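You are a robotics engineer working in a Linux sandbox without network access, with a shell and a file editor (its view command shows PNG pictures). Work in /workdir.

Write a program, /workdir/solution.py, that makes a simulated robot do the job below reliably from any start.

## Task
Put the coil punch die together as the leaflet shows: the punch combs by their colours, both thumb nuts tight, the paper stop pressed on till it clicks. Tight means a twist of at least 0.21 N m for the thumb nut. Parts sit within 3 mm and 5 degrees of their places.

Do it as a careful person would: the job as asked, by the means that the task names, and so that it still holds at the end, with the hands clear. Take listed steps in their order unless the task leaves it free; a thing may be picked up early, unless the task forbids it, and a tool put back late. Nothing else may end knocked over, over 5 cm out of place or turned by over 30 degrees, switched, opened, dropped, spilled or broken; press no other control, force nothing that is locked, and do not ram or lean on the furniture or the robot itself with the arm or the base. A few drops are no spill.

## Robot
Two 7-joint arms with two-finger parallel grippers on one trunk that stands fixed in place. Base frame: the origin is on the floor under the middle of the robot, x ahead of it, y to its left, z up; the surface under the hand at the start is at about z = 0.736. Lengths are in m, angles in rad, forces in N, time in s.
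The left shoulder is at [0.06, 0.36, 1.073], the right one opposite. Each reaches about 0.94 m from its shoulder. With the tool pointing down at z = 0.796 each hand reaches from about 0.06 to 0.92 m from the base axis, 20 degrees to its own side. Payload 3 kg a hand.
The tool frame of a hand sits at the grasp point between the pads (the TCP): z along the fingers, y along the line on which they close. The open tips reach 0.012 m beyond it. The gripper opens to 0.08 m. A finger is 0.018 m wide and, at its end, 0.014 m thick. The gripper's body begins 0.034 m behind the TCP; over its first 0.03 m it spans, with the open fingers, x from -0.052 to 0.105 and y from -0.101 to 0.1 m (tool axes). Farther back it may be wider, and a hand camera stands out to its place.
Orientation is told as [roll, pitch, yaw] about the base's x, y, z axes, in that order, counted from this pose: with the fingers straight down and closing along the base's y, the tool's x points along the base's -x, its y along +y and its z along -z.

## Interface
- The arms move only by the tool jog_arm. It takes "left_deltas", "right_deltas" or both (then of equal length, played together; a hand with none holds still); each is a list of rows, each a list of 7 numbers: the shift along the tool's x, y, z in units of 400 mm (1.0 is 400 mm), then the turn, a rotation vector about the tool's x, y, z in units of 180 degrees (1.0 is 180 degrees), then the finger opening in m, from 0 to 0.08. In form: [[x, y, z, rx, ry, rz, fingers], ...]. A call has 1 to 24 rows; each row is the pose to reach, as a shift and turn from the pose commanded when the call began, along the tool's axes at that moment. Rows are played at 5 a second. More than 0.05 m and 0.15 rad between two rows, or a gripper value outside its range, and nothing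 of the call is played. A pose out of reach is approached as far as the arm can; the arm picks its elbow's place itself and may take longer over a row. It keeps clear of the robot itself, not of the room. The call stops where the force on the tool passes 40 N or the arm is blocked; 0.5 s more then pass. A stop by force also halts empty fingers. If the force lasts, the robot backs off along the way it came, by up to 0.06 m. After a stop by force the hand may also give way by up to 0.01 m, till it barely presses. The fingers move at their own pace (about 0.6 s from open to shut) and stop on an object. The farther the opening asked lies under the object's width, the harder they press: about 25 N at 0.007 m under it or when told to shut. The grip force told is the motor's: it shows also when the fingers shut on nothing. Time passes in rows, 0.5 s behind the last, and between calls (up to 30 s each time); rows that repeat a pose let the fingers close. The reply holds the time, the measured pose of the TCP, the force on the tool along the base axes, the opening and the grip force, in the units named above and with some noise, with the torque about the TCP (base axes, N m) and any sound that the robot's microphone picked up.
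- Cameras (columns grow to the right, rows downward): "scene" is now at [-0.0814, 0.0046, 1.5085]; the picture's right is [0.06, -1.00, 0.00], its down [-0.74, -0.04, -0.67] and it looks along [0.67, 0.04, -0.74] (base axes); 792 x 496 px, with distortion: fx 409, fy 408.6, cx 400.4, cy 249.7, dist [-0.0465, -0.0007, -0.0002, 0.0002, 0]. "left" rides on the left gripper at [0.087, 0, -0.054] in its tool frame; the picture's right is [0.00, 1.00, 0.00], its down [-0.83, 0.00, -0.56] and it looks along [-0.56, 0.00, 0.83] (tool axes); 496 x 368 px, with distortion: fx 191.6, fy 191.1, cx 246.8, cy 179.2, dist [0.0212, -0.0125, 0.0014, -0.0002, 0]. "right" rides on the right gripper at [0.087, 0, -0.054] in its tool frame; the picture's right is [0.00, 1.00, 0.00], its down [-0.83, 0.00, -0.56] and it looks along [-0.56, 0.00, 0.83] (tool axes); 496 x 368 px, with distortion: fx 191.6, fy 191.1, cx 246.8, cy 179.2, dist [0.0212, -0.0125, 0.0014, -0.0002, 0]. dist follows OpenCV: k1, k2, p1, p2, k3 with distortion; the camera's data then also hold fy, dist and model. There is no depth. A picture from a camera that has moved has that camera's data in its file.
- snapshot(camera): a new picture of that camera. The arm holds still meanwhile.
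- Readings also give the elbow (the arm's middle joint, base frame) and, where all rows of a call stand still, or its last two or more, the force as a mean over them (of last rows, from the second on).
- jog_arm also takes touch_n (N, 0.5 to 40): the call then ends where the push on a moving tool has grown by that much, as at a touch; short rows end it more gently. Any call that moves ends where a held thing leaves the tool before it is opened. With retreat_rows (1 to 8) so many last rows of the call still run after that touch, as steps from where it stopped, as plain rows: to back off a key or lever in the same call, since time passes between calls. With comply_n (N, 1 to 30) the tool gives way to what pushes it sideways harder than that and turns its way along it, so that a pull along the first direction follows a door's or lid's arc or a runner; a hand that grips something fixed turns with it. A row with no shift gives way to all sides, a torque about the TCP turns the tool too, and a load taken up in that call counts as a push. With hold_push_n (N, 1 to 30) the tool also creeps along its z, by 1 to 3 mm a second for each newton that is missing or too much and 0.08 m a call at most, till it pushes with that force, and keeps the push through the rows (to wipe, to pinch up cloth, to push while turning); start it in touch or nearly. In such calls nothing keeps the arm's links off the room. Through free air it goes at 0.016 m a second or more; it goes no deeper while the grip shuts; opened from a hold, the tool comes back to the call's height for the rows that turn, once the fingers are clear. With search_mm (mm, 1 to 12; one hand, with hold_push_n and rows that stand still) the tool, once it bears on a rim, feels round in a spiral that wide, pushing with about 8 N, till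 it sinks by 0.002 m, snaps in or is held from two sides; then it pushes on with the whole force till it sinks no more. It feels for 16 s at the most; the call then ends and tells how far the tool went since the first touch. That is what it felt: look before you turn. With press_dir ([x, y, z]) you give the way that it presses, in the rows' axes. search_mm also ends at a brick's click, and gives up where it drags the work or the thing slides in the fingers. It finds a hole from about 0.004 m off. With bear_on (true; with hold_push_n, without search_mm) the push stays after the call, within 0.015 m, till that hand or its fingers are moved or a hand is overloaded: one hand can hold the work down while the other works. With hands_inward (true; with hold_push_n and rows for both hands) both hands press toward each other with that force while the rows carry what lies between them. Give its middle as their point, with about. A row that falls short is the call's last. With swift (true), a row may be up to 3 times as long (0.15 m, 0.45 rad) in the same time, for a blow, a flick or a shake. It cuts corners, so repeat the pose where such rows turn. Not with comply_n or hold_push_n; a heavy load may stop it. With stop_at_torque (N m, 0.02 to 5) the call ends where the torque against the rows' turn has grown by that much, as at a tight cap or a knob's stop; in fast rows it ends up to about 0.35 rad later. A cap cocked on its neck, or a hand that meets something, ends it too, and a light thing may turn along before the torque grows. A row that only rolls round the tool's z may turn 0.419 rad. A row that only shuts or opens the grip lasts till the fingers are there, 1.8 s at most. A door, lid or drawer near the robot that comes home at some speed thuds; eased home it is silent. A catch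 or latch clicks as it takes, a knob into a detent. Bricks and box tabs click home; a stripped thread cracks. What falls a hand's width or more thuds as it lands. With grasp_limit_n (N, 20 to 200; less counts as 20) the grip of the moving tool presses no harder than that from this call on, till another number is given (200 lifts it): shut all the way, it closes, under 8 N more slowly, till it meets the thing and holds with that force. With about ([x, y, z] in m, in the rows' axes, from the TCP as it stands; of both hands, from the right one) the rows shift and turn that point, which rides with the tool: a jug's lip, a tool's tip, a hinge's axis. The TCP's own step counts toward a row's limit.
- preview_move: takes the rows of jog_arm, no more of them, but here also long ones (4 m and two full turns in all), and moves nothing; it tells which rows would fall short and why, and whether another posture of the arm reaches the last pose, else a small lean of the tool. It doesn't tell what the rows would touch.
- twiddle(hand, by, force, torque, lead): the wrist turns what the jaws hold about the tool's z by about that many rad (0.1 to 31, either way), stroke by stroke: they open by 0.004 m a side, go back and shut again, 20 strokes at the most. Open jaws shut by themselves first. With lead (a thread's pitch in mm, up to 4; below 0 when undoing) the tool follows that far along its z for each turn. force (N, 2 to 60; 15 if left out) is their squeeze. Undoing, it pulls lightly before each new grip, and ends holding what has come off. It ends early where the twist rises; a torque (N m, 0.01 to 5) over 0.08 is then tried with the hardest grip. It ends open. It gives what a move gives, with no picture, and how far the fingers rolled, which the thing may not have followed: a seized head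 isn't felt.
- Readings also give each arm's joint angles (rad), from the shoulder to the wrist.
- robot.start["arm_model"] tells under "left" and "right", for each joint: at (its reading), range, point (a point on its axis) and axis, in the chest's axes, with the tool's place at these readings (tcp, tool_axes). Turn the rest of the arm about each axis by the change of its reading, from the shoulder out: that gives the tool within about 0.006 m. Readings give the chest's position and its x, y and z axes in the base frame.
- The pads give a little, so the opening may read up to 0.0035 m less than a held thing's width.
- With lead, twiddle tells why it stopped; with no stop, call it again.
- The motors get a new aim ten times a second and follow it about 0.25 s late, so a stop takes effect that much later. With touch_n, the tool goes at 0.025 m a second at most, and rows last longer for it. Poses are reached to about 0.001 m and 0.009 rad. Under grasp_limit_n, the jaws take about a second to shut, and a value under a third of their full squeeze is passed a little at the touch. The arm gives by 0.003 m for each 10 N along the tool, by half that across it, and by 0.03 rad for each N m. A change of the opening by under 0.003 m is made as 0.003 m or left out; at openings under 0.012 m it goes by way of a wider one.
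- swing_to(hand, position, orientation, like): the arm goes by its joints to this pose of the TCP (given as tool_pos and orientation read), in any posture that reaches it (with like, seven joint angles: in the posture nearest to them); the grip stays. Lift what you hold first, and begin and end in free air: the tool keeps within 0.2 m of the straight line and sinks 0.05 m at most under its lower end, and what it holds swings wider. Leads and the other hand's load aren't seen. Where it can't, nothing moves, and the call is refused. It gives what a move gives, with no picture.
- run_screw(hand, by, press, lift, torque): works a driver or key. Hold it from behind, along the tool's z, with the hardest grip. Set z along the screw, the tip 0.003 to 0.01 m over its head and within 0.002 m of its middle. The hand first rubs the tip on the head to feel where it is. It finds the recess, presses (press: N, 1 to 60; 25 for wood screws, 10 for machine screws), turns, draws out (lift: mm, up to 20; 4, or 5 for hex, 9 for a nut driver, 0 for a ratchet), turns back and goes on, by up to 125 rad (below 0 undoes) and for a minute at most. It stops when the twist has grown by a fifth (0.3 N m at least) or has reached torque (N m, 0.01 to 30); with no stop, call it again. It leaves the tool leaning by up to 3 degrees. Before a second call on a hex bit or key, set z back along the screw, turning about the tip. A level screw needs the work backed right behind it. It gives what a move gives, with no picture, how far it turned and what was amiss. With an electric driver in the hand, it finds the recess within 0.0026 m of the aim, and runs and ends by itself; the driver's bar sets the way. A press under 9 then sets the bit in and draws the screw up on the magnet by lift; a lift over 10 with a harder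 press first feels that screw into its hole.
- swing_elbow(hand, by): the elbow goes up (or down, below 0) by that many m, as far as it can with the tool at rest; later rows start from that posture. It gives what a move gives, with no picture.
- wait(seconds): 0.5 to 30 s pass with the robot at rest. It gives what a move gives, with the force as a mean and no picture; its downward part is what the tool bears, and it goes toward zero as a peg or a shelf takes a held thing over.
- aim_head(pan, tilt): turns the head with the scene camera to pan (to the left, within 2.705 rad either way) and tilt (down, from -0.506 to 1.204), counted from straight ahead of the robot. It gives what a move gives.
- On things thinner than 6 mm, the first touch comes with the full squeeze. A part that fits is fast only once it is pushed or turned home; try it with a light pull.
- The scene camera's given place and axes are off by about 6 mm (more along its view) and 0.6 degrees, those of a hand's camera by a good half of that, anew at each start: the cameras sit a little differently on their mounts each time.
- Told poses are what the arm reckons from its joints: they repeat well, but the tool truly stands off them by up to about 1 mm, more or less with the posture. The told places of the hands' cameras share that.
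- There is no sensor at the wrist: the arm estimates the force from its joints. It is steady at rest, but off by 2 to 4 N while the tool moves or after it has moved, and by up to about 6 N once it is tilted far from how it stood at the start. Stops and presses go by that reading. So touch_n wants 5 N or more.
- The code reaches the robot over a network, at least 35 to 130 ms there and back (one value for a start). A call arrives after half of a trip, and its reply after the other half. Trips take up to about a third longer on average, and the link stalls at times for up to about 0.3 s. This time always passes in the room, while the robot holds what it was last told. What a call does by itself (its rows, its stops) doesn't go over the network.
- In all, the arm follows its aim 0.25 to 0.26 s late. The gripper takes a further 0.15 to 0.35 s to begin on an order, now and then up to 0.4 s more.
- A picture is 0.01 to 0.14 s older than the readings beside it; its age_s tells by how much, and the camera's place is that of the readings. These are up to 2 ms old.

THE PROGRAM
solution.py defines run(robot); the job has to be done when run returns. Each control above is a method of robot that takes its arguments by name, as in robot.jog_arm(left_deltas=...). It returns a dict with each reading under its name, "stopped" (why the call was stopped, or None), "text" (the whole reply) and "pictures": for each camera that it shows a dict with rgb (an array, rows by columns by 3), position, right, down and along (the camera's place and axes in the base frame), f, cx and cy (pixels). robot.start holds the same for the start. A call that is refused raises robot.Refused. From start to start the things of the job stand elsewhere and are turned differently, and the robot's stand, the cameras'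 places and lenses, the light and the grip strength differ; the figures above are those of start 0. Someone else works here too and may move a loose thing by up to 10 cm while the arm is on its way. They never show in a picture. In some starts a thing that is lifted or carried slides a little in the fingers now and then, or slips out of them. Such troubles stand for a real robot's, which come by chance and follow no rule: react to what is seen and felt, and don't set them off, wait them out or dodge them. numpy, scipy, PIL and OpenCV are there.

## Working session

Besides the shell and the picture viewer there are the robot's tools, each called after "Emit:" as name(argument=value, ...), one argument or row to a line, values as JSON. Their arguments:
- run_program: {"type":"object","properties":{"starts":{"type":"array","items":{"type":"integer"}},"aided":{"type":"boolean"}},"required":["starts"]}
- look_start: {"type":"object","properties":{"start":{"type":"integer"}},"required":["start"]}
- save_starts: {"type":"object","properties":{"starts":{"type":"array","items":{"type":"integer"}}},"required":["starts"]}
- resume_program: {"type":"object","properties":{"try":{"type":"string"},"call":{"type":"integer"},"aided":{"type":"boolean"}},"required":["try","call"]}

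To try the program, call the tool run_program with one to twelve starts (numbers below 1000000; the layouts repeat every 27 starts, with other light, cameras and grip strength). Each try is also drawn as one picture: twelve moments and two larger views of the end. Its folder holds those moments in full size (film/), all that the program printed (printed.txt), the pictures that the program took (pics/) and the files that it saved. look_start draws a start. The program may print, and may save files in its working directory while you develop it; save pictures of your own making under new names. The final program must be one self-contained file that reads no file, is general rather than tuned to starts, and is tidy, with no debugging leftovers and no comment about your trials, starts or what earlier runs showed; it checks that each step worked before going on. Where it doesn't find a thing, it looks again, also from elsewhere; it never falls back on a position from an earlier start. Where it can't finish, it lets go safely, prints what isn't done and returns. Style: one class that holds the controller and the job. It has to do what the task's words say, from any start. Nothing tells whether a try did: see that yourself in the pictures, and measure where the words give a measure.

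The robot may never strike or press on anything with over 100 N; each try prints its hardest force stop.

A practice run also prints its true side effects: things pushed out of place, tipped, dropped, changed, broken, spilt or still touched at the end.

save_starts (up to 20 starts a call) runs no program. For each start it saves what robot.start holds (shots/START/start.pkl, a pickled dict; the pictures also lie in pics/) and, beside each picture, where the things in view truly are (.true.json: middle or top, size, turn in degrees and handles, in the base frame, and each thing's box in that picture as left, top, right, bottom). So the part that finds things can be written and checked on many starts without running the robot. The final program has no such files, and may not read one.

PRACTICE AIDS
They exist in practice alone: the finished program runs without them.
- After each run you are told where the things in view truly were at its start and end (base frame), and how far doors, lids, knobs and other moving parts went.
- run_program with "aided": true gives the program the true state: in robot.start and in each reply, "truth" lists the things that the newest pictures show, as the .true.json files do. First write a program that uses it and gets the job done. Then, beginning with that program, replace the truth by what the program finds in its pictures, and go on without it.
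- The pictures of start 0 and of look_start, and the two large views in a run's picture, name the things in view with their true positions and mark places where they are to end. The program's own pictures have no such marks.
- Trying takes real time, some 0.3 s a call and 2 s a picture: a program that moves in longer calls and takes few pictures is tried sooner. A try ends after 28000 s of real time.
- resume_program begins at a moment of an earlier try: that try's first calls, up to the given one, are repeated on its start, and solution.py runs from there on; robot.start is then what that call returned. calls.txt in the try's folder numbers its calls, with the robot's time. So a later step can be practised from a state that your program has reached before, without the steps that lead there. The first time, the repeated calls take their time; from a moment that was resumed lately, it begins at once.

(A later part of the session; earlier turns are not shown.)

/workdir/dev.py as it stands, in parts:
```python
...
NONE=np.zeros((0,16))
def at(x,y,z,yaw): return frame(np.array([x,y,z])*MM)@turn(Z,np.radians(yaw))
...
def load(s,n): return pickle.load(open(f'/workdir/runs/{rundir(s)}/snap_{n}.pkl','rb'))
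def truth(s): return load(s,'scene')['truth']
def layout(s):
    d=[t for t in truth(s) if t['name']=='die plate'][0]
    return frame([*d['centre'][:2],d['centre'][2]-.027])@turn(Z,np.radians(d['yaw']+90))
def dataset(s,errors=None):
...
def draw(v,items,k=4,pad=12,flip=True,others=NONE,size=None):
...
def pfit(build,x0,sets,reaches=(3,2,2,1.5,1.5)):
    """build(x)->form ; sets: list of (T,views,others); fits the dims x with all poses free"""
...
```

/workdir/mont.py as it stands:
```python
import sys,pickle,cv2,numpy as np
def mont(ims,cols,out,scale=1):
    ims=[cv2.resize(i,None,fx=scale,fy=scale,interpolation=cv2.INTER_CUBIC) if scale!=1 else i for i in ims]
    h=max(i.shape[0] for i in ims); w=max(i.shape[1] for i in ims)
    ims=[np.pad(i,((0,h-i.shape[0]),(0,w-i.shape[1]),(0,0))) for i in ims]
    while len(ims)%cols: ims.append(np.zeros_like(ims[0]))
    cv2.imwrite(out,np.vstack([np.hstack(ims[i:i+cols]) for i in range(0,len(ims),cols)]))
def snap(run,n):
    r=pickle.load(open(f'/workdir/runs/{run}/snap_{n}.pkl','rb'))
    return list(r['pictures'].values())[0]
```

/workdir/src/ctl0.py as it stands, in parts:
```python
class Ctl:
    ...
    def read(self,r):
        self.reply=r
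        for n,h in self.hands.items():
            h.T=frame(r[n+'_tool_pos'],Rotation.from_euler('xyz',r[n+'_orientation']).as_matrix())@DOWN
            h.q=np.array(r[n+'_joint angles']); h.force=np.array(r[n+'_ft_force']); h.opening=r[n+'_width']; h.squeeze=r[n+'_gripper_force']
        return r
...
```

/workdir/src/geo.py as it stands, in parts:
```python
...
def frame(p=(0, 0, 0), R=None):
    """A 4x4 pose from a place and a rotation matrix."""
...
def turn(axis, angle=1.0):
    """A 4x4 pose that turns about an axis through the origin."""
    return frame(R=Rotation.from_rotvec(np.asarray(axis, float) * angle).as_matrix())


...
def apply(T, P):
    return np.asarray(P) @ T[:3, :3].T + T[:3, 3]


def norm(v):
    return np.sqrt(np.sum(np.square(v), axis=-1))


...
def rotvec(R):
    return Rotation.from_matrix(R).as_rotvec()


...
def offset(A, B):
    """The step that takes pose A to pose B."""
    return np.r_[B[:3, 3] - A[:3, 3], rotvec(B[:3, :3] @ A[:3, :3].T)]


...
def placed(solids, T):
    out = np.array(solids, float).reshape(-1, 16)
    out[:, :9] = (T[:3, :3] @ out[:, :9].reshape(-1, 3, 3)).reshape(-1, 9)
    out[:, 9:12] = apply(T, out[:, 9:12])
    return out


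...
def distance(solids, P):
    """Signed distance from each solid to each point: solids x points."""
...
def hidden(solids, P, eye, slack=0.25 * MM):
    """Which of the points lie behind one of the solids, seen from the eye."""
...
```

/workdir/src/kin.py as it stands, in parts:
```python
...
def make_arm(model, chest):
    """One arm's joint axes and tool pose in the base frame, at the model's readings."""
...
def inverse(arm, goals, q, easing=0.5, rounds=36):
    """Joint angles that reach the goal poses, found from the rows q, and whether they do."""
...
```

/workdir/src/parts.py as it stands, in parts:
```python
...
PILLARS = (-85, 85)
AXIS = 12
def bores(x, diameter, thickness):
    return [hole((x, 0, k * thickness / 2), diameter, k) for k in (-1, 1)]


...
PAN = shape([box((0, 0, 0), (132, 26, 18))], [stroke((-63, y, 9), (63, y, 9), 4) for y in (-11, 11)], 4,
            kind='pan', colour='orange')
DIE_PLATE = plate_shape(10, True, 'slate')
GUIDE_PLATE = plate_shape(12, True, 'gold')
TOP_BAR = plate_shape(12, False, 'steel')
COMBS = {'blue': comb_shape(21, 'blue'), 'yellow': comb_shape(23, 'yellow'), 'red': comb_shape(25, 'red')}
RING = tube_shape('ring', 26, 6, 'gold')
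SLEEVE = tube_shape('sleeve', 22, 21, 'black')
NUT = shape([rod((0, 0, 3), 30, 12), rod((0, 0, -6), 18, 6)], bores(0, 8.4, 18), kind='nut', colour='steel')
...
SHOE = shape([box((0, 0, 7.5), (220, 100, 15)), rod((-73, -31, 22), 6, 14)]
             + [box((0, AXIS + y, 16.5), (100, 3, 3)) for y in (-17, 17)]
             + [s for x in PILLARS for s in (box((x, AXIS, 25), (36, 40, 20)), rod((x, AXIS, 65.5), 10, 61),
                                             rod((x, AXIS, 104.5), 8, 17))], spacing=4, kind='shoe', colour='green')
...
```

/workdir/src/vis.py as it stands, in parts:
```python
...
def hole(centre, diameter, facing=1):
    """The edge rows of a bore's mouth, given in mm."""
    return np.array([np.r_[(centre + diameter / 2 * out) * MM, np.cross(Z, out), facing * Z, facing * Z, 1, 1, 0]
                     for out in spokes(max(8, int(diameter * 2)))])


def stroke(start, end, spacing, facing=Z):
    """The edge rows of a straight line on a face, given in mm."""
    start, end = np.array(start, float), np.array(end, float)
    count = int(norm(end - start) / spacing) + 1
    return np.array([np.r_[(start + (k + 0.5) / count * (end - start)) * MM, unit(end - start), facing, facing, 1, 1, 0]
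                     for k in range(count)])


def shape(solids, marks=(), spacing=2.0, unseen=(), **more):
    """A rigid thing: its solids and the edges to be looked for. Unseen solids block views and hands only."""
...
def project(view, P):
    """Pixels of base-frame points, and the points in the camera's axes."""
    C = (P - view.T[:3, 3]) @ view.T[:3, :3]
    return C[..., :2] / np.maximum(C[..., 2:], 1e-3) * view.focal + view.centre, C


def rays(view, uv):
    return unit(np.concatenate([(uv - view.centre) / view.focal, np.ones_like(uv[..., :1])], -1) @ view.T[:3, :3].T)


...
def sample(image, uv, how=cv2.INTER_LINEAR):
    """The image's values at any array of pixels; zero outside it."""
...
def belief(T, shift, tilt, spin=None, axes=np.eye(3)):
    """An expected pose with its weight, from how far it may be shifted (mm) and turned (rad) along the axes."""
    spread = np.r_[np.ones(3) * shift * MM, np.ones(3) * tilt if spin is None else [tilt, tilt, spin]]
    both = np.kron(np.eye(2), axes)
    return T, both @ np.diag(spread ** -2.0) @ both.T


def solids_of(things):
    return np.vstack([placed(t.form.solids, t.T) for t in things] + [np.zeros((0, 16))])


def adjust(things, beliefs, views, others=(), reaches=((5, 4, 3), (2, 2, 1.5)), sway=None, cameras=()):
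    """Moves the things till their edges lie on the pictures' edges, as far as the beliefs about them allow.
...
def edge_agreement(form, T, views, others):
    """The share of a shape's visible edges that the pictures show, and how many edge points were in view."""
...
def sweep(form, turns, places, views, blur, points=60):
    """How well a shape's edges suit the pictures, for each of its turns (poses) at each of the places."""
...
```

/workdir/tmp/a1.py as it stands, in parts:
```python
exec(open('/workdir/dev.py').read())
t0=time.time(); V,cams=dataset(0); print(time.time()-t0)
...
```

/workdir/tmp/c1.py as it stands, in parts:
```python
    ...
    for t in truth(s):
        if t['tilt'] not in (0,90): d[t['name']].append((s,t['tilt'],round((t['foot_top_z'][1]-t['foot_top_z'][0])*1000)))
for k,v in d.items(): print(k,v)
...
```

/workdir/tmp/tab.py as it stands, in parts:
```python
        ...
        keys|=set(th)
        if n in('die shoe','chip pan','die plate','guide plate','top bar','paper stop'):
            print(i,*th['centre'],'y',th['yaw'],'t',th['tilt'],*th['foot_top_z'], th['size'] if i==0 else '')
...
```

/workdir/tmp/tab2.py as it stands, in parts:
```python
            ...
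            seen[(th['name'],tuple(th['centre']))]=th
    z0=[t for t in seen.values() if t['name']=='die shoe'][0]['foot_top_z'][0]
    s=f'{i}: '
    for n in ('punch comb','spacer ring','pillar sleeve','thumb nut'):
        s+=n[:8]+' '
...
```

```bash
cd /workdir && cat > tmp/a2.py <<'EOF'
exec(open('/workdir/dev.py').read())
def local(form,T,views,r,dyaw,step=.005):
    g=np.arange(-r,r+1e-6,step); places=T[:3,3]+np.stack(np.meshgrid(g,g,[0]),-1).reshape(-1,3)
    turns=np.array([frame(R=T[:3,:3])@turn(Z,a) for a in np.arange(-dyaw,dyaw+1e-6,.03)])
    s=sweep(form,turns,places,views,1.5,100); i,j=np.unravel_index(s.argmax(),s.shape)
    return frame(places[i])@turns[j]
res={}
for s in range(27):
    V,cams=dataset(s); F=layout(s); vs=list(V.values())
    t=[t for t in truth(s) if t['name']=='die shoe'][0]; z=t['foot_top_z'][0]; F[2,3]=z
    T=frame([*t['centre'][:2],z])@turn(Z,np.radians(t['yaw']))
    sh=Record(form=SHOE,T=T)
    adjust([sh],[belief(T,[20,20,1],.001,.2)],vs,reaches=((8,6,5),(4,3),(2,2)),sway=.4,cameras=list(cams.values()))
    bo=Record(form=BOARD,T=local(BOARD,F@at(70,-565,0,0),vs,.06,.15))
    ra=Record(form=RACK,T=local(RACK,bo.T@at(11,564,0,0),vs,.02,.03))
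    le=Record(form=LEAFLET,T=local(LEAFLET,bo.T@at(225,180,0,0),vs,.06,.15))
    th=[sh,bo,ra,le]
    adjust(th,[belief(t.T,[20,20,1],.001,.2) for t in th],vs,reaches=((4,3),(2,2,1.5)),sway=.4,cameras=list(cams.values()))
    if s%3==0: print(s,[round(edge_agreement(t.form,t.T,vs,NONE)[0],2).item() for t in th],(offset(T,sh.T)[:3]*1000).round(1),*[(offset(np.eye(4),inv(bo.T)@t.T)[[0,1,2,5]]*1000).round(0) for t in th[2:]],(bo.T[:3,3]*1000).round(0))
    res[s]=dict(T={t.form.kind:t.T for t in th},E={k:c.error for k,c in cams.items()})
pickle.dump(res,open('tmp/big.pkl','wb'))
EOF
cat > tmp/a3.py <<'EOF'
exec(open('/workdir/dev.py').read())
big=pickle.load(open('tmp/big.pkl','rb')); S=(0,4,7,15,22,24); D={s:list(dataset(s,big[s]['E'])[0].values()) for s in S}
def sets(k): return [(big[s]['T'][k],D[s],NONE) for s in S]
pfit(lambda x:shape([box((0,0,5),(x['L'],x['W'],x['H']))]+[box((x['rx'],y*x['ry'],10+x['rh']/2),(x['rl'],x['rw'],x['rh'])) for y in(-1,1)],spacing=4),dict(L=236,W=196,H=10,rx=0,ry=55,rh=12,rl=220,rw=10),sets('rack'))
x,Ts=pfit(lambda x:shape([box((51,0,141),(.5,x['W'],x['H']),turn(Y,.35))],spacing=8),dict(W=426,H=303),sets('leaflet'),reaches=(8,6,5,4,3,2,2))
for s,T in zip(S,Ts): print(np.degrees(rotvec(T[:3,:3])),(T[2,3]-big[s]['T']['shoe'][2,3])*1000)
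def shoe(x): return shape([box((0,0,x['H']/2),(x['L'],x['W'],x['H'])),rod((x['px'],x['py'],x['H']+x['ph']/2),x['pd'],x['ph'])]+[box((0,x['ax']+y*x['ry'],x['H']+x['rh']/2),(x['rl'],x['rw'],x['rh'])) for y in(-1,1)]
  +[s for k in(-1,1) for s in(box((k*x['bx'],x['ax'],(x['H']+x['bz'])/2),(x['bl'],x['bw'],x['bz']-x['H'])),rod((k*x['cx'],x['ax'],(x['bz']+x['sz'])/2),x['sd'],x['sz']-x['bz']),rod((k*x['cx'],x['ax'],(x['sz']+x['tz'])/2),x['td'],x['tz']-x['sz']))],spacing=4)
pfit(shoe,dict(H=15,L=220,W=100,px=-73,py=-31,ph=14,pd=6,ax=12,ry=17,rh=3,rl=100,rw=3,bx=85,bz=35,bl=36,bw=40,cx=85,sz=96,sd=10,tz=113,td=8),sets('shoe'))
pfit(lambda x:shape([box((0,0,x['H']/2),(x['L'],x['W'],x['H']))]+[box((x['hx'],48*k,x['H']+x['hh']/2),(x['hl'],x['hw'],x['hh'])) for k in range(-2,3)],spacing=4),dict(L=249,W=259,H=10,hx=85,hh=28,hl=22,hw=34),sets('board'))
EOF
export OMP_NUM_THREADS=1; time python tmp/a2.py; time python tmp/a3.py
```

```text
0 [0.53, 0.67, 0.55, 0.67] [-0.6  1.  -0.1] [ 11. 564.   1.  -0.] [207. 172.   4.  13.] [ 580. -232.  735.]
3 [0.54, 0.71, 0.57, 0.64] [ 0.1  0.3 -0.2] [ 10. 564.   1.  -3.] [230. 224.   3.  -1.] [ 646. -196.  736.]
6 [0.61, 0.74, 0.46, 0.4] [ 0.1 -0.7  0.3] [ 11. 565.  -0.   0.] [256. 185.   3. 125.] [ 722. -310.  749.]
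9 [0.45, 0.7, 0.46, 0.59] [-0.   0.2  0.1] [ 10. 564.   1.  -3.] [245. 241.   4. -97.] [ 652. -193.  729.]
12 [0.52, 0.71, 0.39, 0.47] [ 0.2 -0.4  0.3] [ 10. 565.   1.   1.] [188. 243.   3. -73.] [650. -73. 746.]
15 [0.53, 0.7, 0.58, 0.67] [-0.2  0.6  0.1] [ 11. 564.   1.   0.] [213. 197.   4. -77.] [671. -57. 730.]
18 [0.55, 0.71, 0.32, 0.57] [-0.3  0.3  0.2] [ 11. 565.   0.   1.] [224. 236.   4. -31.] [672. -70. 736.]
21 [0.55, 0.68, 0.41, 0.68] [0.5 0.7 0.1] [ 10. 565.   2.   0.] [199. 242.   4. -85.] [ 727. -155.  739.]
24 [0.59, 0.73, 0.52, 0.67] [ 0.   0.7 -0.3] [ 11. 564.   1.   2.] [239. 195.   4. 153.] [ 570. -151.  731.]
n 13646 med|r| 0.181 {'L': 238.08, 'W': 198.56, 'H': 9.95, 'rx': -0.02, 'ry': 55.02, 'rh': 11.45, 'rl': 219.58, 'rw': 9.21}
n 3473 med|r| 0.19 {'W': 419.61, 'H': 297.32}
[ 0.447 10.05  -4.696] 2.970416618732874
[ 0.277  9.531 -3.729] 3.0357062194390494
[  0.428   6.217 -10.58 ] 3.0588467638094086
[ 0.177  9.32  -0.526] 3.1137830946752487
[-0.137  7.786 -0.233] 3.2672357386883677
[-0.102 10.047  1.798] 3.5826662212911087
n 22279 med|r| 0.301 {'H': 13.28, 'L': 219.73, 'W': 99.42, 'px': -72.6, 'py': -31.13, 'ph': 14.28, 'pd': 5.2, 'ax': 11.88, 'ry': 16.69, 'rh': 2.45, 'rl': 101.59, 'rw': 1.21, 'bx': 86.03, 'bz': 33.47, 'bl': 35.61, 'bw': 39.43, 'cx': 84.97, 'sz': 95.74, 'sd': 10.07, 'tz': 109.37, 'td': 7.84}
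n 15847 med|r| 0.176 {'L': 249.08, 'W': 258.91, 'H': 10.27, 'hx': 85.04, 'hh': 28.31, 'hl': 21.76, 'hw': 33.67}
real	0m51.369s
user	0m50.363s
sys	0m0.520s

real	0m14.266s
user	0m13.188s
sys	0m0.945s
```

```bash
cd /workdir && python - <<'EOF'
s=open('src/parts.py').read()
a=s.index("SHOE = ")
s=s[:a]+'''SHOE = shape([box((0, 0, 7), (220, 100, 14)), rod((-72.7, -31, 21), 5.4, 14)]
             + [s for x in PILLARS for s in (box((x + np.sign(x), AXIS, 24), (36, 40, 20)), rod((x, AXIS, 64.5), 10, 61),
                                             rod((x, AXIS, 102.5), 8, 15))],
             [stroke((-50, AXIS + y, 15.5), (50, AXIS + y, 15.5), 4) for y in (-16.7, 16.7)], 4,
             [rod((x, AXIS, 111.5), 7, 3) for x in PILLARS], kind='shoe', colour='green')
BOARD = shape([box((0, 0, 5), (249, 259, 10))] + [box((85, 48 * k, 24), (22, 34, 28)) for k in range(-2, 3)], spacing=4,
              unseen=[rod((x, y, 10 + h / 2), d, h) for y in (32, 96) for x, d, h in ((-75, 9, 10), (5, 16, 12), (5, 9, 22))]
              + [rod((5, y, 15), 6, 10) for y in (-32, -96)], kind='board', colour='wood')
RACK = shape([box((0, 0, 5), (238.5, 198.5, 10))] + [box((0, y, 16), (220, 9.5, 12)) for y in (-55, 55)], spacing=4,
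             kind='rack', colour='wood')
LEAFLET = shape([box((0, 0, 3), (1, 420, 297), turn(Y, 0.5) @ frame((0, 0, 0.1485)))], spacing=8, kind='leaflet', colour='white')
'''
open('src/parts.py','w').write(s)
EOF
cat > src/find.py <<'EOF'


# ---------------------------------------------------------------- finding things

def orientations(form, step, tilts):
    """Poses about the origin: the shape's z axis at each tilt (degrees) and heading, with its spins where they matter."""
    out = []
    for tilt in np.radians(tilts):
        headings = np.linspace(0, 2 * np.pi, max(1, round(2 * np.pi * np.sin(tilt) / step)), endpoint=False)
        spins = np.arange(0, np.pi - 1e-6, step if form.kind == 'comb' else np.pi)
        if form.kind == 'comb' and abs(tilt - np.pi / 2) < 0.01 and len(tilts) < 4:
            spins = (0, np.pi / 2)
        out += [turn(Z, a) @ turn(Y, tilt) @ turn(Z, b) for a in headings for b in spins]
    return np.array(out)
EOF
sed -i 's/^    if s%3==0: print/    if s%9==0: print/; s/adjust(th,\[belief(t.T,\[20,20,1\],.001,.2) for t in th\]/adjust(th,[belief(t.T,[20,20,1],[.001,.1 if t is le else .001,.2],axes=t.T[:3,:3]) for t in th]/' tmp/a2.py
cat > tmp/a4.py <<'EOF'
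exec(open('/workdir/dev.py').read())
big=pickle.load(open('tmp/big.pkl','rb'))
FORM={'chip pan':PAN,'die plate':DIE_PLATE,'guide plate':GUIDE_PLATE,'top bar':TOP_BAR,'spacer ring':RING,'pillar sleeve':SLEEVE,'thumb nut':NUT}
def formof(t): return FORM.get(t['name']) or COMBS[{41:'blue',43:'yellow',45:'red'}[round(t['size'][2]*1000)]]
res={}
for s in range(int(sys.argv[1]),27,2):
    V,cams=dataset(s,big[s]['E']); vs=[v for k,v in V.items() if k!='scene']
    fix=[Record(form=f,T=big[s]['T'][f.kind]) for f in(SHOE,BOARD,RACK,LEAFLET)]; F=solids_of(fix); lab=[]
    for t in truth(s):
        if t['name']=='die shoe': continue
        f=formof(t); c=np.array(t['centre']); tl=t['tilt']
        near=sorted([v for v in vs if sample(v.clear,project(v,c[None])[0])[0]>.5],key=lambda v:norm(v.T[:3,3]-c))[:6]
        if f.kind in('plate','pan'):
            turns=np.array([turn(Z,np.radians(t['yaw']))@turn(Z,b)@turn(X,np.radians(tl))@turn(Z,-b) for b in np.arange(0,6.28,.1)])
        else: turns=orientations(f,.15,[tl,180-tl,tl,tl] if f.kind=='nut' else [tl]*4)[:None]
        if f.kind=='comb': turns=turns[:len(turns)//4]
        mid=(f.hull.max(0)+f.hull.min(0))/2; turns=turns@frame(-mid)
        sc=sweep(f,turns,c[None],near,.7,100)[0]; p=Record(form=f,T=frame(c)@turns[sc.argmax()])
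        adjust([p],[belief(p.T,2,.1)],near,fix,((2,2,1.5),))
        a=edge_agreement(f,p.T,near,F)[0]; err=norm(apply(p.T,mid)-c)*1000
        lab.append((t['name'],f.colour,p.T,a))
        if a<.4 or err>1.5: print(s,t['name'],f.colour,tl,round(a,2),round(err,1),len(near),end=' | ')
    res[s]=lab
pickle.dump(res,open(f'tmp/lab{sys.argv[1]}.pkl','wb'))
EOF
export OMP_NUM_THREADS=1; python tmp/a2.py; time (python tmp/a4.py 0 & python tmp/a4.py 1; wait)
```

```text
0 [0.58, 0.68, 0.7, 0.84] [-0.6  0.9  1. ] [ 10. 565.   0.   1.] [206. 172.   2.  13.] [ 580. -233.  735.]
9 [0.53, 0.71, 0.61, 0.56] [0.1 0.1 1. ] [ 10. 565.   0.  -0.] [244. 238.   3. -97.] [ 651. -193.  730.]
18 [0.58, 0.72, 0.47, 0.56] [-0.1  0.3  1. ] [ 10. 565.   1.   1.] [222. 174.   3. -31.] [672. -71. 736.]
3 punch comb yellow 0 0.55 1.5 4 | 3 punch comb blue 0 0.57 1.5 6 | 3 pillar sleeve black 0 0.72 1.6 6 | 5 punch comb yellow 0 0.64 1.7 6 | 5 spacer ring gold 0 0.66 1.7 5 | 7 punch comb yellow 0 0.61 1.6 4 | 7 pillar sleeve black 0 0.78 1.6 6 | 7 thumb nut steel 0 0.52 1.8 3 | 9 punch comb yellow 0 0.5 1.9 5 | 9 spacer ring gold 0 0.57 1.8 6 | 9 pillar sleeve black 0 0.75 1.9 3 | 9 spacer ring gold 0 0.61 1.6 4 | 9 thumb nut steel 0 0.53 1.9 6 | 9 thumb nut steel 0 0.53 1.9 6 | 11 pillar sleeve black 0 0.0 0.0 0 | 13 chip pan orange 0 0.52 1.7 3 | 13 spacer ring gold 0 0.63 1.6 6 | 13 thumb nut steel 0 0.59 2.3 3 | 15 spacer ring gold 0 0.59 1.5 5 | 17 chip pan orange 0 0.34 2.9 4 | 17 punch comb blue 0 0.35 1.5 6 | 17 punch comb yellow 90 0.4 1.8 6 | 17 punch comb red 90 0.28 1.6 6 | 17 punch comb yellow 0 0.27 1.5 6 | 17 punch comb blue 0 0.23 0.8 6 | 17 spacer ring gold 0 0.31 2.3 6 | 17 pillar sleeve black 90 0.25 1.3 2 | 17 spacer ring gold 31 0.2 1.1 6 | 17 pillar sleeve black 0 0.25 2.1 6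 | 17 thumb nut steel 0 0.23 1.4 5 | 17 thumb nut steel 0 0.27 1.8 5 | 19 chip pan orange 0 0.54 1.5 4 | 19 punch comb red 0 0.56 1.7 5 | 19 punch comb yellow 8 0.69 1.9 5 | 19 spacer ring gold 0 0.63 1.6 4 | 19 spacer ring gold 0 0.68 1.6 5 | 19 thumb nut steel 90 0.48 2.3 3 | 21 chip pan orange 0 0.56 1.5 4 | 23 punch comb red 0 0.55 1.6 5 | 23 punch comb yellow 0 0.56 1.6 6 | 23 thumb nut steel 0 0.47 2.1 6 | 23 thumb nut steel 0 0.49 1.8 4 | 25 punch comb blue 0 0.53 1.5 4 | 25 punch comb yellow 0 0.51 2.0 6 | 25 spacer ring gold 0 0.64 1.8 5 | 25 spacer ring gold 0 0.68 2.3 4 | 25 pillar sleeve black 32 0.71 1.5 3 | 0 spacer ring gold 0 0.65 1.9 5 | 0 thumb nut steel 0 0.5 1.6 6 | 0 thumb nut steel 0 0.54 2.3 3 | 2 chip pan orange 0 0.46 1.6 4 | 2 punch comb red 90 0.61 2.1 6 | 2 pillar sleeve black 90 0.57 1.7 6 | 2 spacer ring gold 0 0.62 2.9 5 | 2 thumb nut steel 0 0.46 2.2 5 | 2 thumb nut steel 0 0.49 1.8 6 | 4 chip pan orange 0 0.64 1.6 6 | 4 spacer ring gold 0 0.69 1.6 5 | 4 thumb nut steel 0 0.55 1.9 4 | 6 chip pan orange 0 0.57 3.0 4 | 6 punch comb blue 0 0.61 1.6 6 | 6 punch comb yellow 90 0.63 1.7 5 | 6 punch comb yellow 0 0.57 2.3 6 | 6 spacer ring gold 0 0.6 1.9 6 | 6 pillar sleeve black 90 0.61 2.3 2 | 6 spacer ring gold 0 0.71 1.6 5 | 6 pillar sleeve black 0 0.79 2.1 4 | 6 thumb nut steel 0 0.53 1.9 5 | 8 top bar steel 5 0.8 1.6 4 | 10 chip pan orange 0 0.46 2.1 3 | 10 spacer ring gold 0 0.65 1.8 5 | 10 spacer ring gold 0 0.65 1.7 6 | 10 thumb nut steel 0 0.58 1.7 6 | 16 punch comb red 0 0.55 1.7 3 | 16 punch comb yellow 0 0.53 1.5 6 | 16 thumb nut steel 0 0.58 1.8 3 | 18 spacer ring gold 0 0.63 1.7 6 | 18 thumb nut steel 47 0.51 1.9 4 | 20 punch comb yellow 0 0.46 1.8 6 | 20 punch comb red 0 0.55 2.3 5 | 20 punch comb yellow 0 0.45 1.8 4 | 20 spacer ring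 gold 0 0.54 1.6 4 | 20 thumb nut steel 90 0.31 2.5 4 | 24 punch comb red 90 0.69 1.7 4 | 24 punch comb yellow 0 0.58 1.9 5 | 24 spacer ring gold 0 0.64 1.6 5 | 24 thumb nut steel 0 0.55 1.6 6 | 26 top bar steel 0 0.86 1.5 4 | 26 punch comb red 0 0.59 1.5 5 | 26 spacer ring gold 0 0.64 1.8 4 | 26 thumb nut steel 0 0.58 1.8 3 | 
real	0m30.831s
user	0m55.268s
sys	0m0.808s
```

```bash
cd /workdir && cat >> dev.py <<'EOF'
FORM={'chip pan':PAN,'die plate':DIE_PLATE,'guide plate':GUIDE_PLATE,'top bar':TOP_BAR,'spacer ring':RING,'pillar sleeve':SLEEVE,'thumb nut':NUT}
def formof(t): return FORM.get(t['name']) or COMBS[{41:'blue',43:'yellow',45:'red'}[round(t['size'][2]*1000)]]
def labels():
    L={**pickle.load(open('/workdir/tmp/lab0.pkl','rb')),**pickle.load(open('/workdir/tmp/lab1.pkl','rb'))}
    return {s:[Record(name=n,form=FORM.get(n) or COMBS[c],T=T,a=a) for n,c,T,a in l] for s,l in L.items()}
EOF
cat > tmp/a5.py <<'EOF'
exec(open('/workdir/dev.py').read())
big=pickle.load(open('tmp/big.pkl','rb')); L=labels()
print('z offs',[round((big[s]['T']['shoe'][2,3]-[t for t in truth(s) if t['name']=='die shoe'][0]['foot_top_z'][0])*1000,1).item() for s in range(27)])
print({k:(offset(np.eye(4),e)*1000).round(1) for k,e in big[17]['E'].items()})
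S=(0,4,7,14,15,18,19,22,24,26); D={s:[v for k,v in dataset(s,big[s]['E'])[0].items() if k!='scene'] for s in S}
def sets(test): return [(t.T,D[s],np.vstack([solids_of([o for o in L[s] if o is not t]),placed(BOARD.solids,big[s]['T']['board'])])) for s in S for t in L[s] if test(t)]
pfit(lambda x:shape([box((0,0,0),(x['L'],x['W'],x['H']))]+[rod(((k-1.5)*x['p'],0,-x['H']/2-11.5),x['d'],23) for k in range(4)]),dict(L=24,W=16,H=20,p=6.2,d=3.3),sets(lambda t:t.form is COMBS['yellow']))
pfit(lambda x:shape([box((0,0,0),(x['L'],x['W'],x['H']))]+[rod(((k-1.5)*x['p'],0,-x['H']/2-11.5),x['d'],23) for k in range(4)]),dict(L=24,W=16,H=20,p=6.2,d=3.3),sets(lambda t:t.form is COMBS['red']))
pfit(lambda x:shape([rod((0,0,0),x['D'],x['H'])],bores(0,x['d'],x['H'])),dict(D=26,H=6,d=10.6),sets(lambda t:t.form is RING))
pfit(lambda x:shape([rod((0,0,0),x['D'],x['H'])],bores(0,x['d'],x['H'])),dict(D=22,H=21,d=10.6),sets(lambda t:t.form is SLEEVE))
nut=lambda x:shape([rod((0,0,9-x['h']/2),x['D'],x['h']),rod((0,0,9-x['h']/2-x['H']/2),x['b'],x['H']-x['h'])],[hole((0,0,9),x['d']),hole((0,0,9-x['H']),x['d'],-1)])
pfit(nut,dict(D=30,h=12,H=18,b=18,d=8.4),sets(lambda t:t.form is NUT))
pfit(nut,dict(D=30,h=12,H=18,b=18,d=8.4),sets(lambda t:t.form is NUT and t.T[2,2]<.9))
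pfit(lambda x:shape([box((0,0,0),(x['L'],x['W'],x['H']))],[stroke((-63,y*x['i'],x['H']/2),(63,y*x['i'],x['H']/2),4) for y in(-1,1)],4),dict(L=132,W=26,H=18,i=11),sets(lambda t:t.form is PAN))
ims=[]
for s in (14,18,19,24):
    for t in L[s]:
        if t.form is NUT and t.T[2,2]<.9:
            vs=sorted([v for v in D[s] if sample(v.clear,project(v,t.T[:3,3][None])[0])[0]>.5],key=lambda v:norm(v.T[:3,3]-t.T[:3,3]))[:3]
            ims+=[draw(v,[(NUT,t.T)],size=200,pad=6) for v in vs]; print(s,np.degrees(np.arccos(t.T[2,2])))
mont(ims,6,'tmp/a.png')
EOF
export OMP_NUM_THREADS=1; time python tmp/a5.py
```

```text
z offs [1.0, 1.0, 1.0, 0.8, 1.2, 1.3, 1.3, 1.0, 1.0, 1.0, 0.8, 1.1, 1.3, 1.0, 1.4, 1.1, 1.1, 0.9, 1.0, 1.2, 1.4, 1.2, 1.0, 1.0, 0.9, 1.2, 1.1]
{'left': array([ 3.1,  2.2, -5.4, -1.2, -0.7,  3.1]), 'right': array([ -9.6,   0.5,   8.4, -16.6,  27.9,   8.3]), 'scene': array([-1.8,  1.8,  8.5, -0.1, -3.4, 12.8])}
n 12279 med|r| 0.195 {'L': 23.51, 'W': 15.48, 'H': 19.43, 'p': 6.32, 'd': 2.73}
n 5453 med|r| 0.199 {'L': 23.5, 'W': 15.52, 'H': 19.63, 'p': 6.31, 'd': 2.85}
n 7099 med|r| 0.198 {'D': 24.48, 'H': 6.94, 'd': 11.52}
n 8644 med|r| 0.15 {'D': 21.98, 'H': 20.32, 'd': 11.41}
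n 8081 med|r| 0.139 {'D': 27.88, 'h': 11.65, 'H': 17.2, 'b': 16.35, 'd': 8.47}
n 1421 med|r| 0.307 {'D': 28.12, 'h': 11.78, 'H': 17.34, 'b': 17.74, 'd': 8.68}
n 9510 med|r| 0.22 {'L': 130.71, 'W': 25.79, 'H': 17.06, 'i': 10.11}
14 53.42026718843137
18 50.96860088324368
19 84.83618734247132
24 48.181508983860645
real	0m16.042s
user	0m14.290s
sys	0m1.597s
```

View /workdir/tmp/a.png

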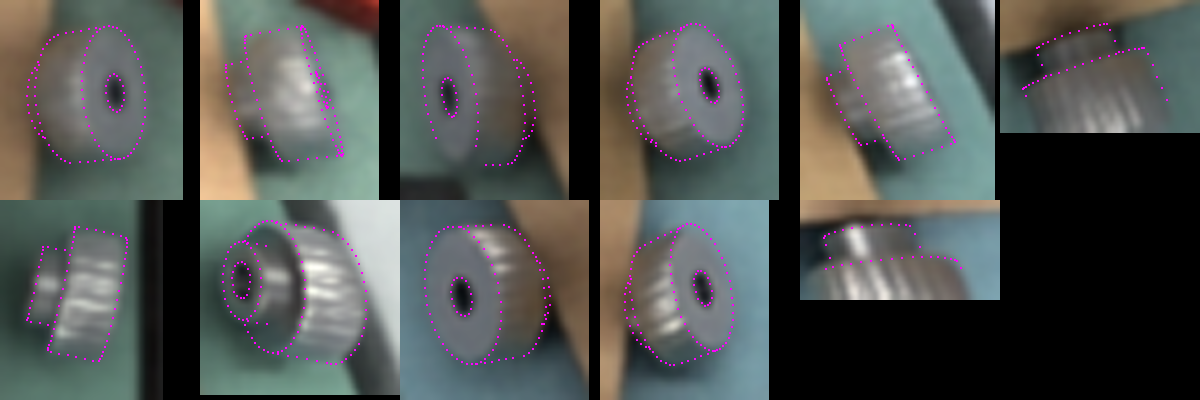

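```bash
cd /workdir && cat > src/parts.py <<'EOF'


# ---------------------------------------------------------------- the things of the job (sizes in mm, as they look)

PILLARS = (-85, 85)
AXIS = 12


def bores(x, diameter, thickness):
    return [hole((x, 0, k * thickness / 2), diameter, k) for k in (-1, 1)]


def plate_shape(thickness, pierced, colour):
    marks = [m for x in PILLARS for m in bores(x, 10.8, thickness)]
    marks += [m for k in range(20 * pierced) for m in bores((k - 9.5) * 6.2, 4, thickness)]
    return shape([box((0, 0, 0), (203.6, 35.6, thickness))], marks, 4, kind='plate', colour=colour)


def comb_shape(length, colour):
    pins = [rod(((k - 1.5) * 6.2, 0, -9.5 - length / 2), 2.9, length + 1) for k in range(4)]
    return shape([box((0, 0, 0), (23.6, 15.6, 19.6))] + pins, kind='comb', colour=colour)


PAN = shape([box((0, 0, 0), (131, 26, 17.6))], [stroke((-62, y, 8.8), (62, y, 8.8), 4) for y in (-10.1, 10.1)], 4,
            kind='pan', colour='orange')
DIE_PLATE = plate_shape(10, True, 'slate')
GUIDE_PLATE = plate_shape(12, True, 'gold')
TOP_BAR = plate_shape(12, False, 'steel')
COMBS = {'blue': comb_shape(21, 'blue'), 'yellow': comb_shape(23, 'yellow'), 'red': comb_shape(25, 'red')}
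RING = shape([rod((0, 0, 0), 24.6, 6)], bores(0, 11.4, 6), kind='ring', colour='gold')
SLEEVE = shape([rod((0, 0, 0), 22, 20.6)], bores(0, 11.4, 20.6), kind='sleeve', colour='black')
NUT = shape([rod((0, 0, 3), 28, 11.8), rod((0, 0, -5.7), 17.5, 6.2)], bores(0, 8.5, 17.7), kind='nut', colour='steel')
STOP = shape([rod((0, 0, 0), 20, 36)], [hole((0, 0, -18), 6.4, -1)], kind='stop', colour='white')

SHOE = shape([box((0, 0, 9.2), (219.7, 99.5, 13.6)), rod((-72.7, -31, 23), 5.4, 14)]
             + [s for x in PILLARS for s in (box((x + np.sign(x), AXIS, 26), (35.6, 39.6, 20)),
                                             rod((x, AXIS, 67), 10, 62), rod((x, AXIS, 105), 7.8, 14))],
             [stroke((-50, AXIS + y, 17.5), (50, AXIS + y, 17.5), 4) for y in (-16.7, 16.7)], 4,
             [rod((x, AXIS, 112.5), 7, 1) for x in PILLARS], kind='shoe', colour='green')
PEGS = [rod((x, y, 10 + h / 2), d, h) for y in (32, 96) for x, d, h in ((-75, 9, 10), (5, 16, 12), (5, 9, 22))]
PEGS += [rod((5, y, 15), 6, 10) for y in (-32, -96)]
BOARD = shape([box((0, 0, 5), (249, 259, 10))] + [box((85, 48 * k, 24), (22, 34, 28)) for k in range(-2, 3)],
              spacing=4, unseen=PEGS, kind='board', colour='wood')
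RACK = shape([box((0, 0, 5), (238.5, 198.5, 10))] + [box((0, y, 16), (220, 9.5, 12)) for y in (-55, 55)], spacing=4,
             kind='rack', colour='wood')
LEAFLET = shape([box((0, 0, 5), (1, 420, 297), turn(Y, 0.5) @ frame((0, 0, 0.1485)))], spacing=8, kind='leaflet',
                colour='white')
EOF
export OMP_NUM_THREADS=1
sed -i 's/reaches=((8,6,5),(4,3),(2,2)),sway=.4/reaches=((12,10,8),(6,5,4),(3,2,2)),sway=.4/; s/if s%9==0: print/if s%9==8: print/' tmp/a2.py; python tmp/a2.py
sed -i 's/if a<.4 or err>1.5/if a<.4 or err>2.2/' tmp/a4.py; (python tmp/a4.py 0 & python tmp/a4.py 1; wait)
cat > tmp/c2.py <<'EOF'
exec(open('/workdir/dev.py').read())
big=pickle.load(open('tmp/big.pkl','rb')); L=labels()
from collections import defaultdict
C=defaultdict(list)
for s in range(27):
    V,_=dataset(s,big[s]['E']); fix=[Record(form=f,T=big[s]['T'][f.kind]) for f in(SHOE,BOARD,RACK,LEAFLET)]
    allS=solids_of(fix+L[s])
    for v in V.values():
        uv=np.stack(np.meshgrid(np.arange(8,v.size[0]-8,1.5),np.arange(8,v.size[1]-8,1.5)),-1).reshape(-1,2)
        for t in fix+L[s]:
            so=placed(t.form.solids[:1],t.T); c,Cc=project(v,so[:,9:12])
            if Cc[0,2]<.05: continue
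            r=norm(so[0,12:15])*v.focal/Cc[0,2]*1.2
            q=uv[norm(uv-c)<r]; q=q[np.random.permutation(len(q))[:1500]]
            if not len(q): continue
            q=q[sample(v.clear,q)>.99]
            if not len(q): continue
            P=v.T[:3,3]+rays(v,q)*1.5
            m=hidden(so,P,v.T[:3,3],.0015); q=q[m]; P=P[m]
            if t.form is RING and len(q): m=~hidden(placed(rod((0,0,0),13,8),t.T),P,v.T[:3,3]); q=q[m];P=P[m]
            if not len(q): continue
            rest=solids_of([o for o in fix+L[s] if o is not t and (o in L[s] or o.form is SHOE or t in fix)])
            q=q[~np.array([hidden(x[None],P,v.T[:3,3],-.001) for x in rest]).any(0)] if t.form.kind!='plate' or 1 else q
            if len(q)>3: C[t.form.kind+' '+t.form.colour].append((s,v.camera.name=='scene',sample(v.rgb,q)[:25]))
        P=np.c_[np.random.uniform(.55,.8,200),np.random.uniform(-.1,.5,200),np.full(200,big[s]['T']['shoe'][2,3])]
        P=P[(distance(allS,P).min(0)>.01)&~hidden(allS,P,v.T[:3,3])]; q,cc=project(v,P); q=q[sample(v.clear,q)>.99]
        if len(q)>3: C['table'].append((s,v.camera.name=='scene',sample(v.rgb,q)[:25]))
pickle.dump(dict(C),open('tmp/col.pkl','wb'))
EOF
sed -i 's/o in L\[s\] or o.form is SHOE or t in fix/any(o is k for k in L[s]) or o.form is SHOE or any(t is k for k in fix)/' tmp/c2.py
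time python tmp/c2.py
cat > tmp/c3.py <<'EOF'
import pickle,numpy as np,cv2
C=pickle.load(open('/workdir/tmp/col.pkl','rb'))
for k,l in C.items():
    c=np.vstack([x[2] for x in l if not x[1]]); hsv=cv2.cvtColor(c[None].astype(np.float32),cv2.COLOR_RGB2HSV)[0]
    h=hsv[:,0]; h=np.where(h>300,h-360,h)
    f=lambda a,m=1:'%4d %4d %4d'%tuple(np.percentile(a,[7,50,93])*m)
    c2=np.vstack([x[2] for x in l if x[1]]); hs2=cv2.cvtColor(c2[None].astype(np.float32),cv2.COLOR_RGB2HSV)[0]; h2=np.where(hs2[:,0]>300,hs2[:,0]-360,hs2[:,0])
    print('%-14s H %s S %s V %s | scene H %s S %s V %s'%(k,f(h),f(hsv[:,1],100),f(hsv[:,2],100),f(h2),f(hs2[:,1],100),f(hs2[:,2],100)))
EOF
python tmp/c3.py
```

```text
8 [0.64, 0.73, 0.59, 0.59] [-0.5 -0.4 -0.3] [ 10. 565.  -0.   1.] [221. 163.   0. 103.] [ 636. -231.  734.]
17 [0.58, 0.7, 0.53, 0.55] [-0.   0.4 -0.4] [ 10. 564.   0.  -1.] [238. 191.   1.  -2.] [ 645. -228.  740.]
26 [0.62, 0.74, 0.58, 0.52] [-0.2  0.4 -0.2] [ 10. 565.   0.   0.] [241. 191.   1.  89.] [ 587. -246.  743.]
11 pillar sleeve black 0 0.0 0.0 0 | 17 pillar sleeve black 90 0.55 2.2 2 | 2 punch comb blue 90 0.61 2.4 5 | 2 spacer ring gold 0 0.74 2.5 5 | 2 thumb nut steel 0 0.77 2.3 5 | 6 punch comb red 90 0.34 0.6 6 | 6 punch comb yellow 0 0.55 2.6 6 | 6 pillar sleeve black 0 0.84 2.3 4 | 6 thumb nut steel 0 0.69 2.5 6 | 20 thumb nut steel 90 0.39 1.6 4 | shoe green     H  135  147  158 S   23   35   48 V   34   63  102 | scene H  137  145  157 S   32   38   47 V   42   67   85
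board wood     H   18   31   40 S   34   42   56 V   50   94  154 | scene H   21   33   41 S   36   44   55 V   66  111  146
leaflet white  H   19   48  188 S    3    9   36 V   47  100  159 | scene H   34   55  196 S    3    9   28 V   68  110  140
pan orange     H   14   20   25 S   52   70   86 V   46   80  135 | scene H   16   21   26 S   43   68   79 V   53   74  102
comb blue      H  214  222  232 S   36   59   70 V   41   82  131 | scene H   33  219  230 S   22   57   69 V   45   78  110
comb yellow    H   36   43   48 S   51   71   85 V   60  107  169 | scene H   37   44   49 S   45   69   83 V   69  106  149
comb red       H   -4    3   11 S   45   67   80 V   52   98  153 | scene H   -4    3   13 S   39   66   76 V   60   94  132
ring gold      H   34   39   44 S   61   70   79 V   59  102  176 | scene H   32   37   41 S   61   67   73 V   74   89  119
sleeve black   H   18  194  243 S    2   15   39 V   10   25   45 | scene H   27  185  209 S    4   20   40 V   15   28   50
nut steel      H   -5   33  232 S    1    6   41 V   52   96  170 | scene H   21   36  189 S    1    8   36 V   64   91  113
table          H  154  181  202 S   15   24   33 V   69   97  148 | scene H  156  175  192 S   20   24   34 V   83  102  115
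rack wood      H   17   30   38 S   34   43   55 V   43   88  146 | scene H   20   32   41 S   34   45   57 V   38   81  128
plate steel    H  -13   32  241 S    0    4   36 V   71  111  170 | scene H   29   70  182 S    1    5   29 V   74   98  120
plate slate    H    1  226  262 S    6   14   30 V   22   46   86 | scene H   10  215  237 S    4   11   20 V   25   38   48
plate gold     H   32   39   45 S   56   65   74 V   60  107  182 | scene H   35   39   45 S   56   66   76 V   63   97  117
real	0m53.940s
user	0m52.546s
sys	0m0.988s
```

```bash
cd /workdir && head -c 1500 runs/011_start0/calls.txt; echo; cat runs/011_start0/printed.txt; python -c "
exec(open('dev.py').read())
st=pickle.load(open('shots/0/start.pkl','rb')); chest=frame(st['chest position'],np.array(st['chest axes']).T)
for n,s in (('left',1),('right',-1)):
    arm=make_arm(st['arm_model'][n],chest); print(arm.low,arm.high)
    T=frame([.35,.62*s,1.0])@turn(Z,.6*s)@DOWN
    q,ok=inverse(arm,T[None],EASY_JOINTS[None]); print(q,ok)
for s in range(0,27,3):
    st=pickle.load(open(f'shots/{s}/start.pkl','rb')); print(st['left_tool_pos'],st['right_tool_pos'],st['head pan, tilt'])
"
```

```text
1 1.1 s aim_head
2 2.2 s wait
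3 2.2 s snapshot
4 4.7 s swing_to
5 5.8 s wait
6 5.8 s snapshot
7 8.2 s swing_to
8 9.3 s wait
9 9.3 s snapshot
10 10.8 s swing_to
11 11.8 s wait
12 11.9 s snapshot
13 13.6 s swing_to
14 14.7 s wait
15 14.7 s snapshot
16 16.8 s swing_to
17 17.8 s wait
18 17.9 s snapshot
19 19.1 s swing_to
20 20.2 s wait
21 20.2 s snapshot
22 21.3 s swing_to
23 22.4 s wait
24 22.4 s snapshot
25 24.8 s swing_to
26 27.0 s swing_to
27 28.1 s wait
28 28.1 s snapshot
29 30.6 s swing_to
30 31.6 s wait
31 31.7 s snapshot
32 33.2 s swing_to
33 34.2 s wait
34 34.3 s snapshot
35 36.6 s swing_to
36 37.7 s wait
37 37.7 s snapshot
38 40.9 s swing_to
39 42.0 s wait
40 42.0 s snapshot
41 43.2 s swing_to
42 44.2 s wait
43 44.3 s snapshot

[]
[-2.862 -1.728 -2.862  0.105 -2.862 -0.576 -3.648] [2.862 1.728 2.862 3.037 2.862 3.124 2.077]
[[-0.539 -0.392 -0.196  2.637 -0.098  0.861 -0.056]] [False]
[-2.862 -1.728 -2.862  0.105 -2.862 -0.576 -3.648] [2.862 1.728 2.862 3.037 2.862 3.124 2.077]
[[-0.537 -0.392 -0.197  2.637 -0.099  0.861 -0.055]] [False]
[0.6429, 0.1838, 1.0734] [0.4686, -0.2491, 1.0412] [0.056, 0.838]
[0.5056, 0.1464, 1.1034] [0.4992, -0.2395, 1.115] [0.066, 0.843]
[0.556, 0.1168, 1.1073] [0.4438, -0.344, 1.1457] [-0.086, 0.763]
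[0.6602, 0.192, 1.0238] [0.553, -0.2796, 1.1135] [0.093, 0.812]
[0.4751, 0.3083, 1.097] [0.6096, -0.1658, 1.087] [0.169, 0.82]
[0.4993, 0.2608, 1.0833] [0.5763, -0.2234, 1.0854] [0.168, 0.801]
[0.442, 0.3101, 1.0623] [0.5849, -0.1251, 1.0559] [0.161, 0.801]
[0.5961, 0.2203, 1.1008] [0.506, -0.2136, 1.0721] [0.066, 0.791]
[0.5154, 0.2517, 1.0628] [0.5851, -0.3102, 1.045] [0.079, 0.859]
```

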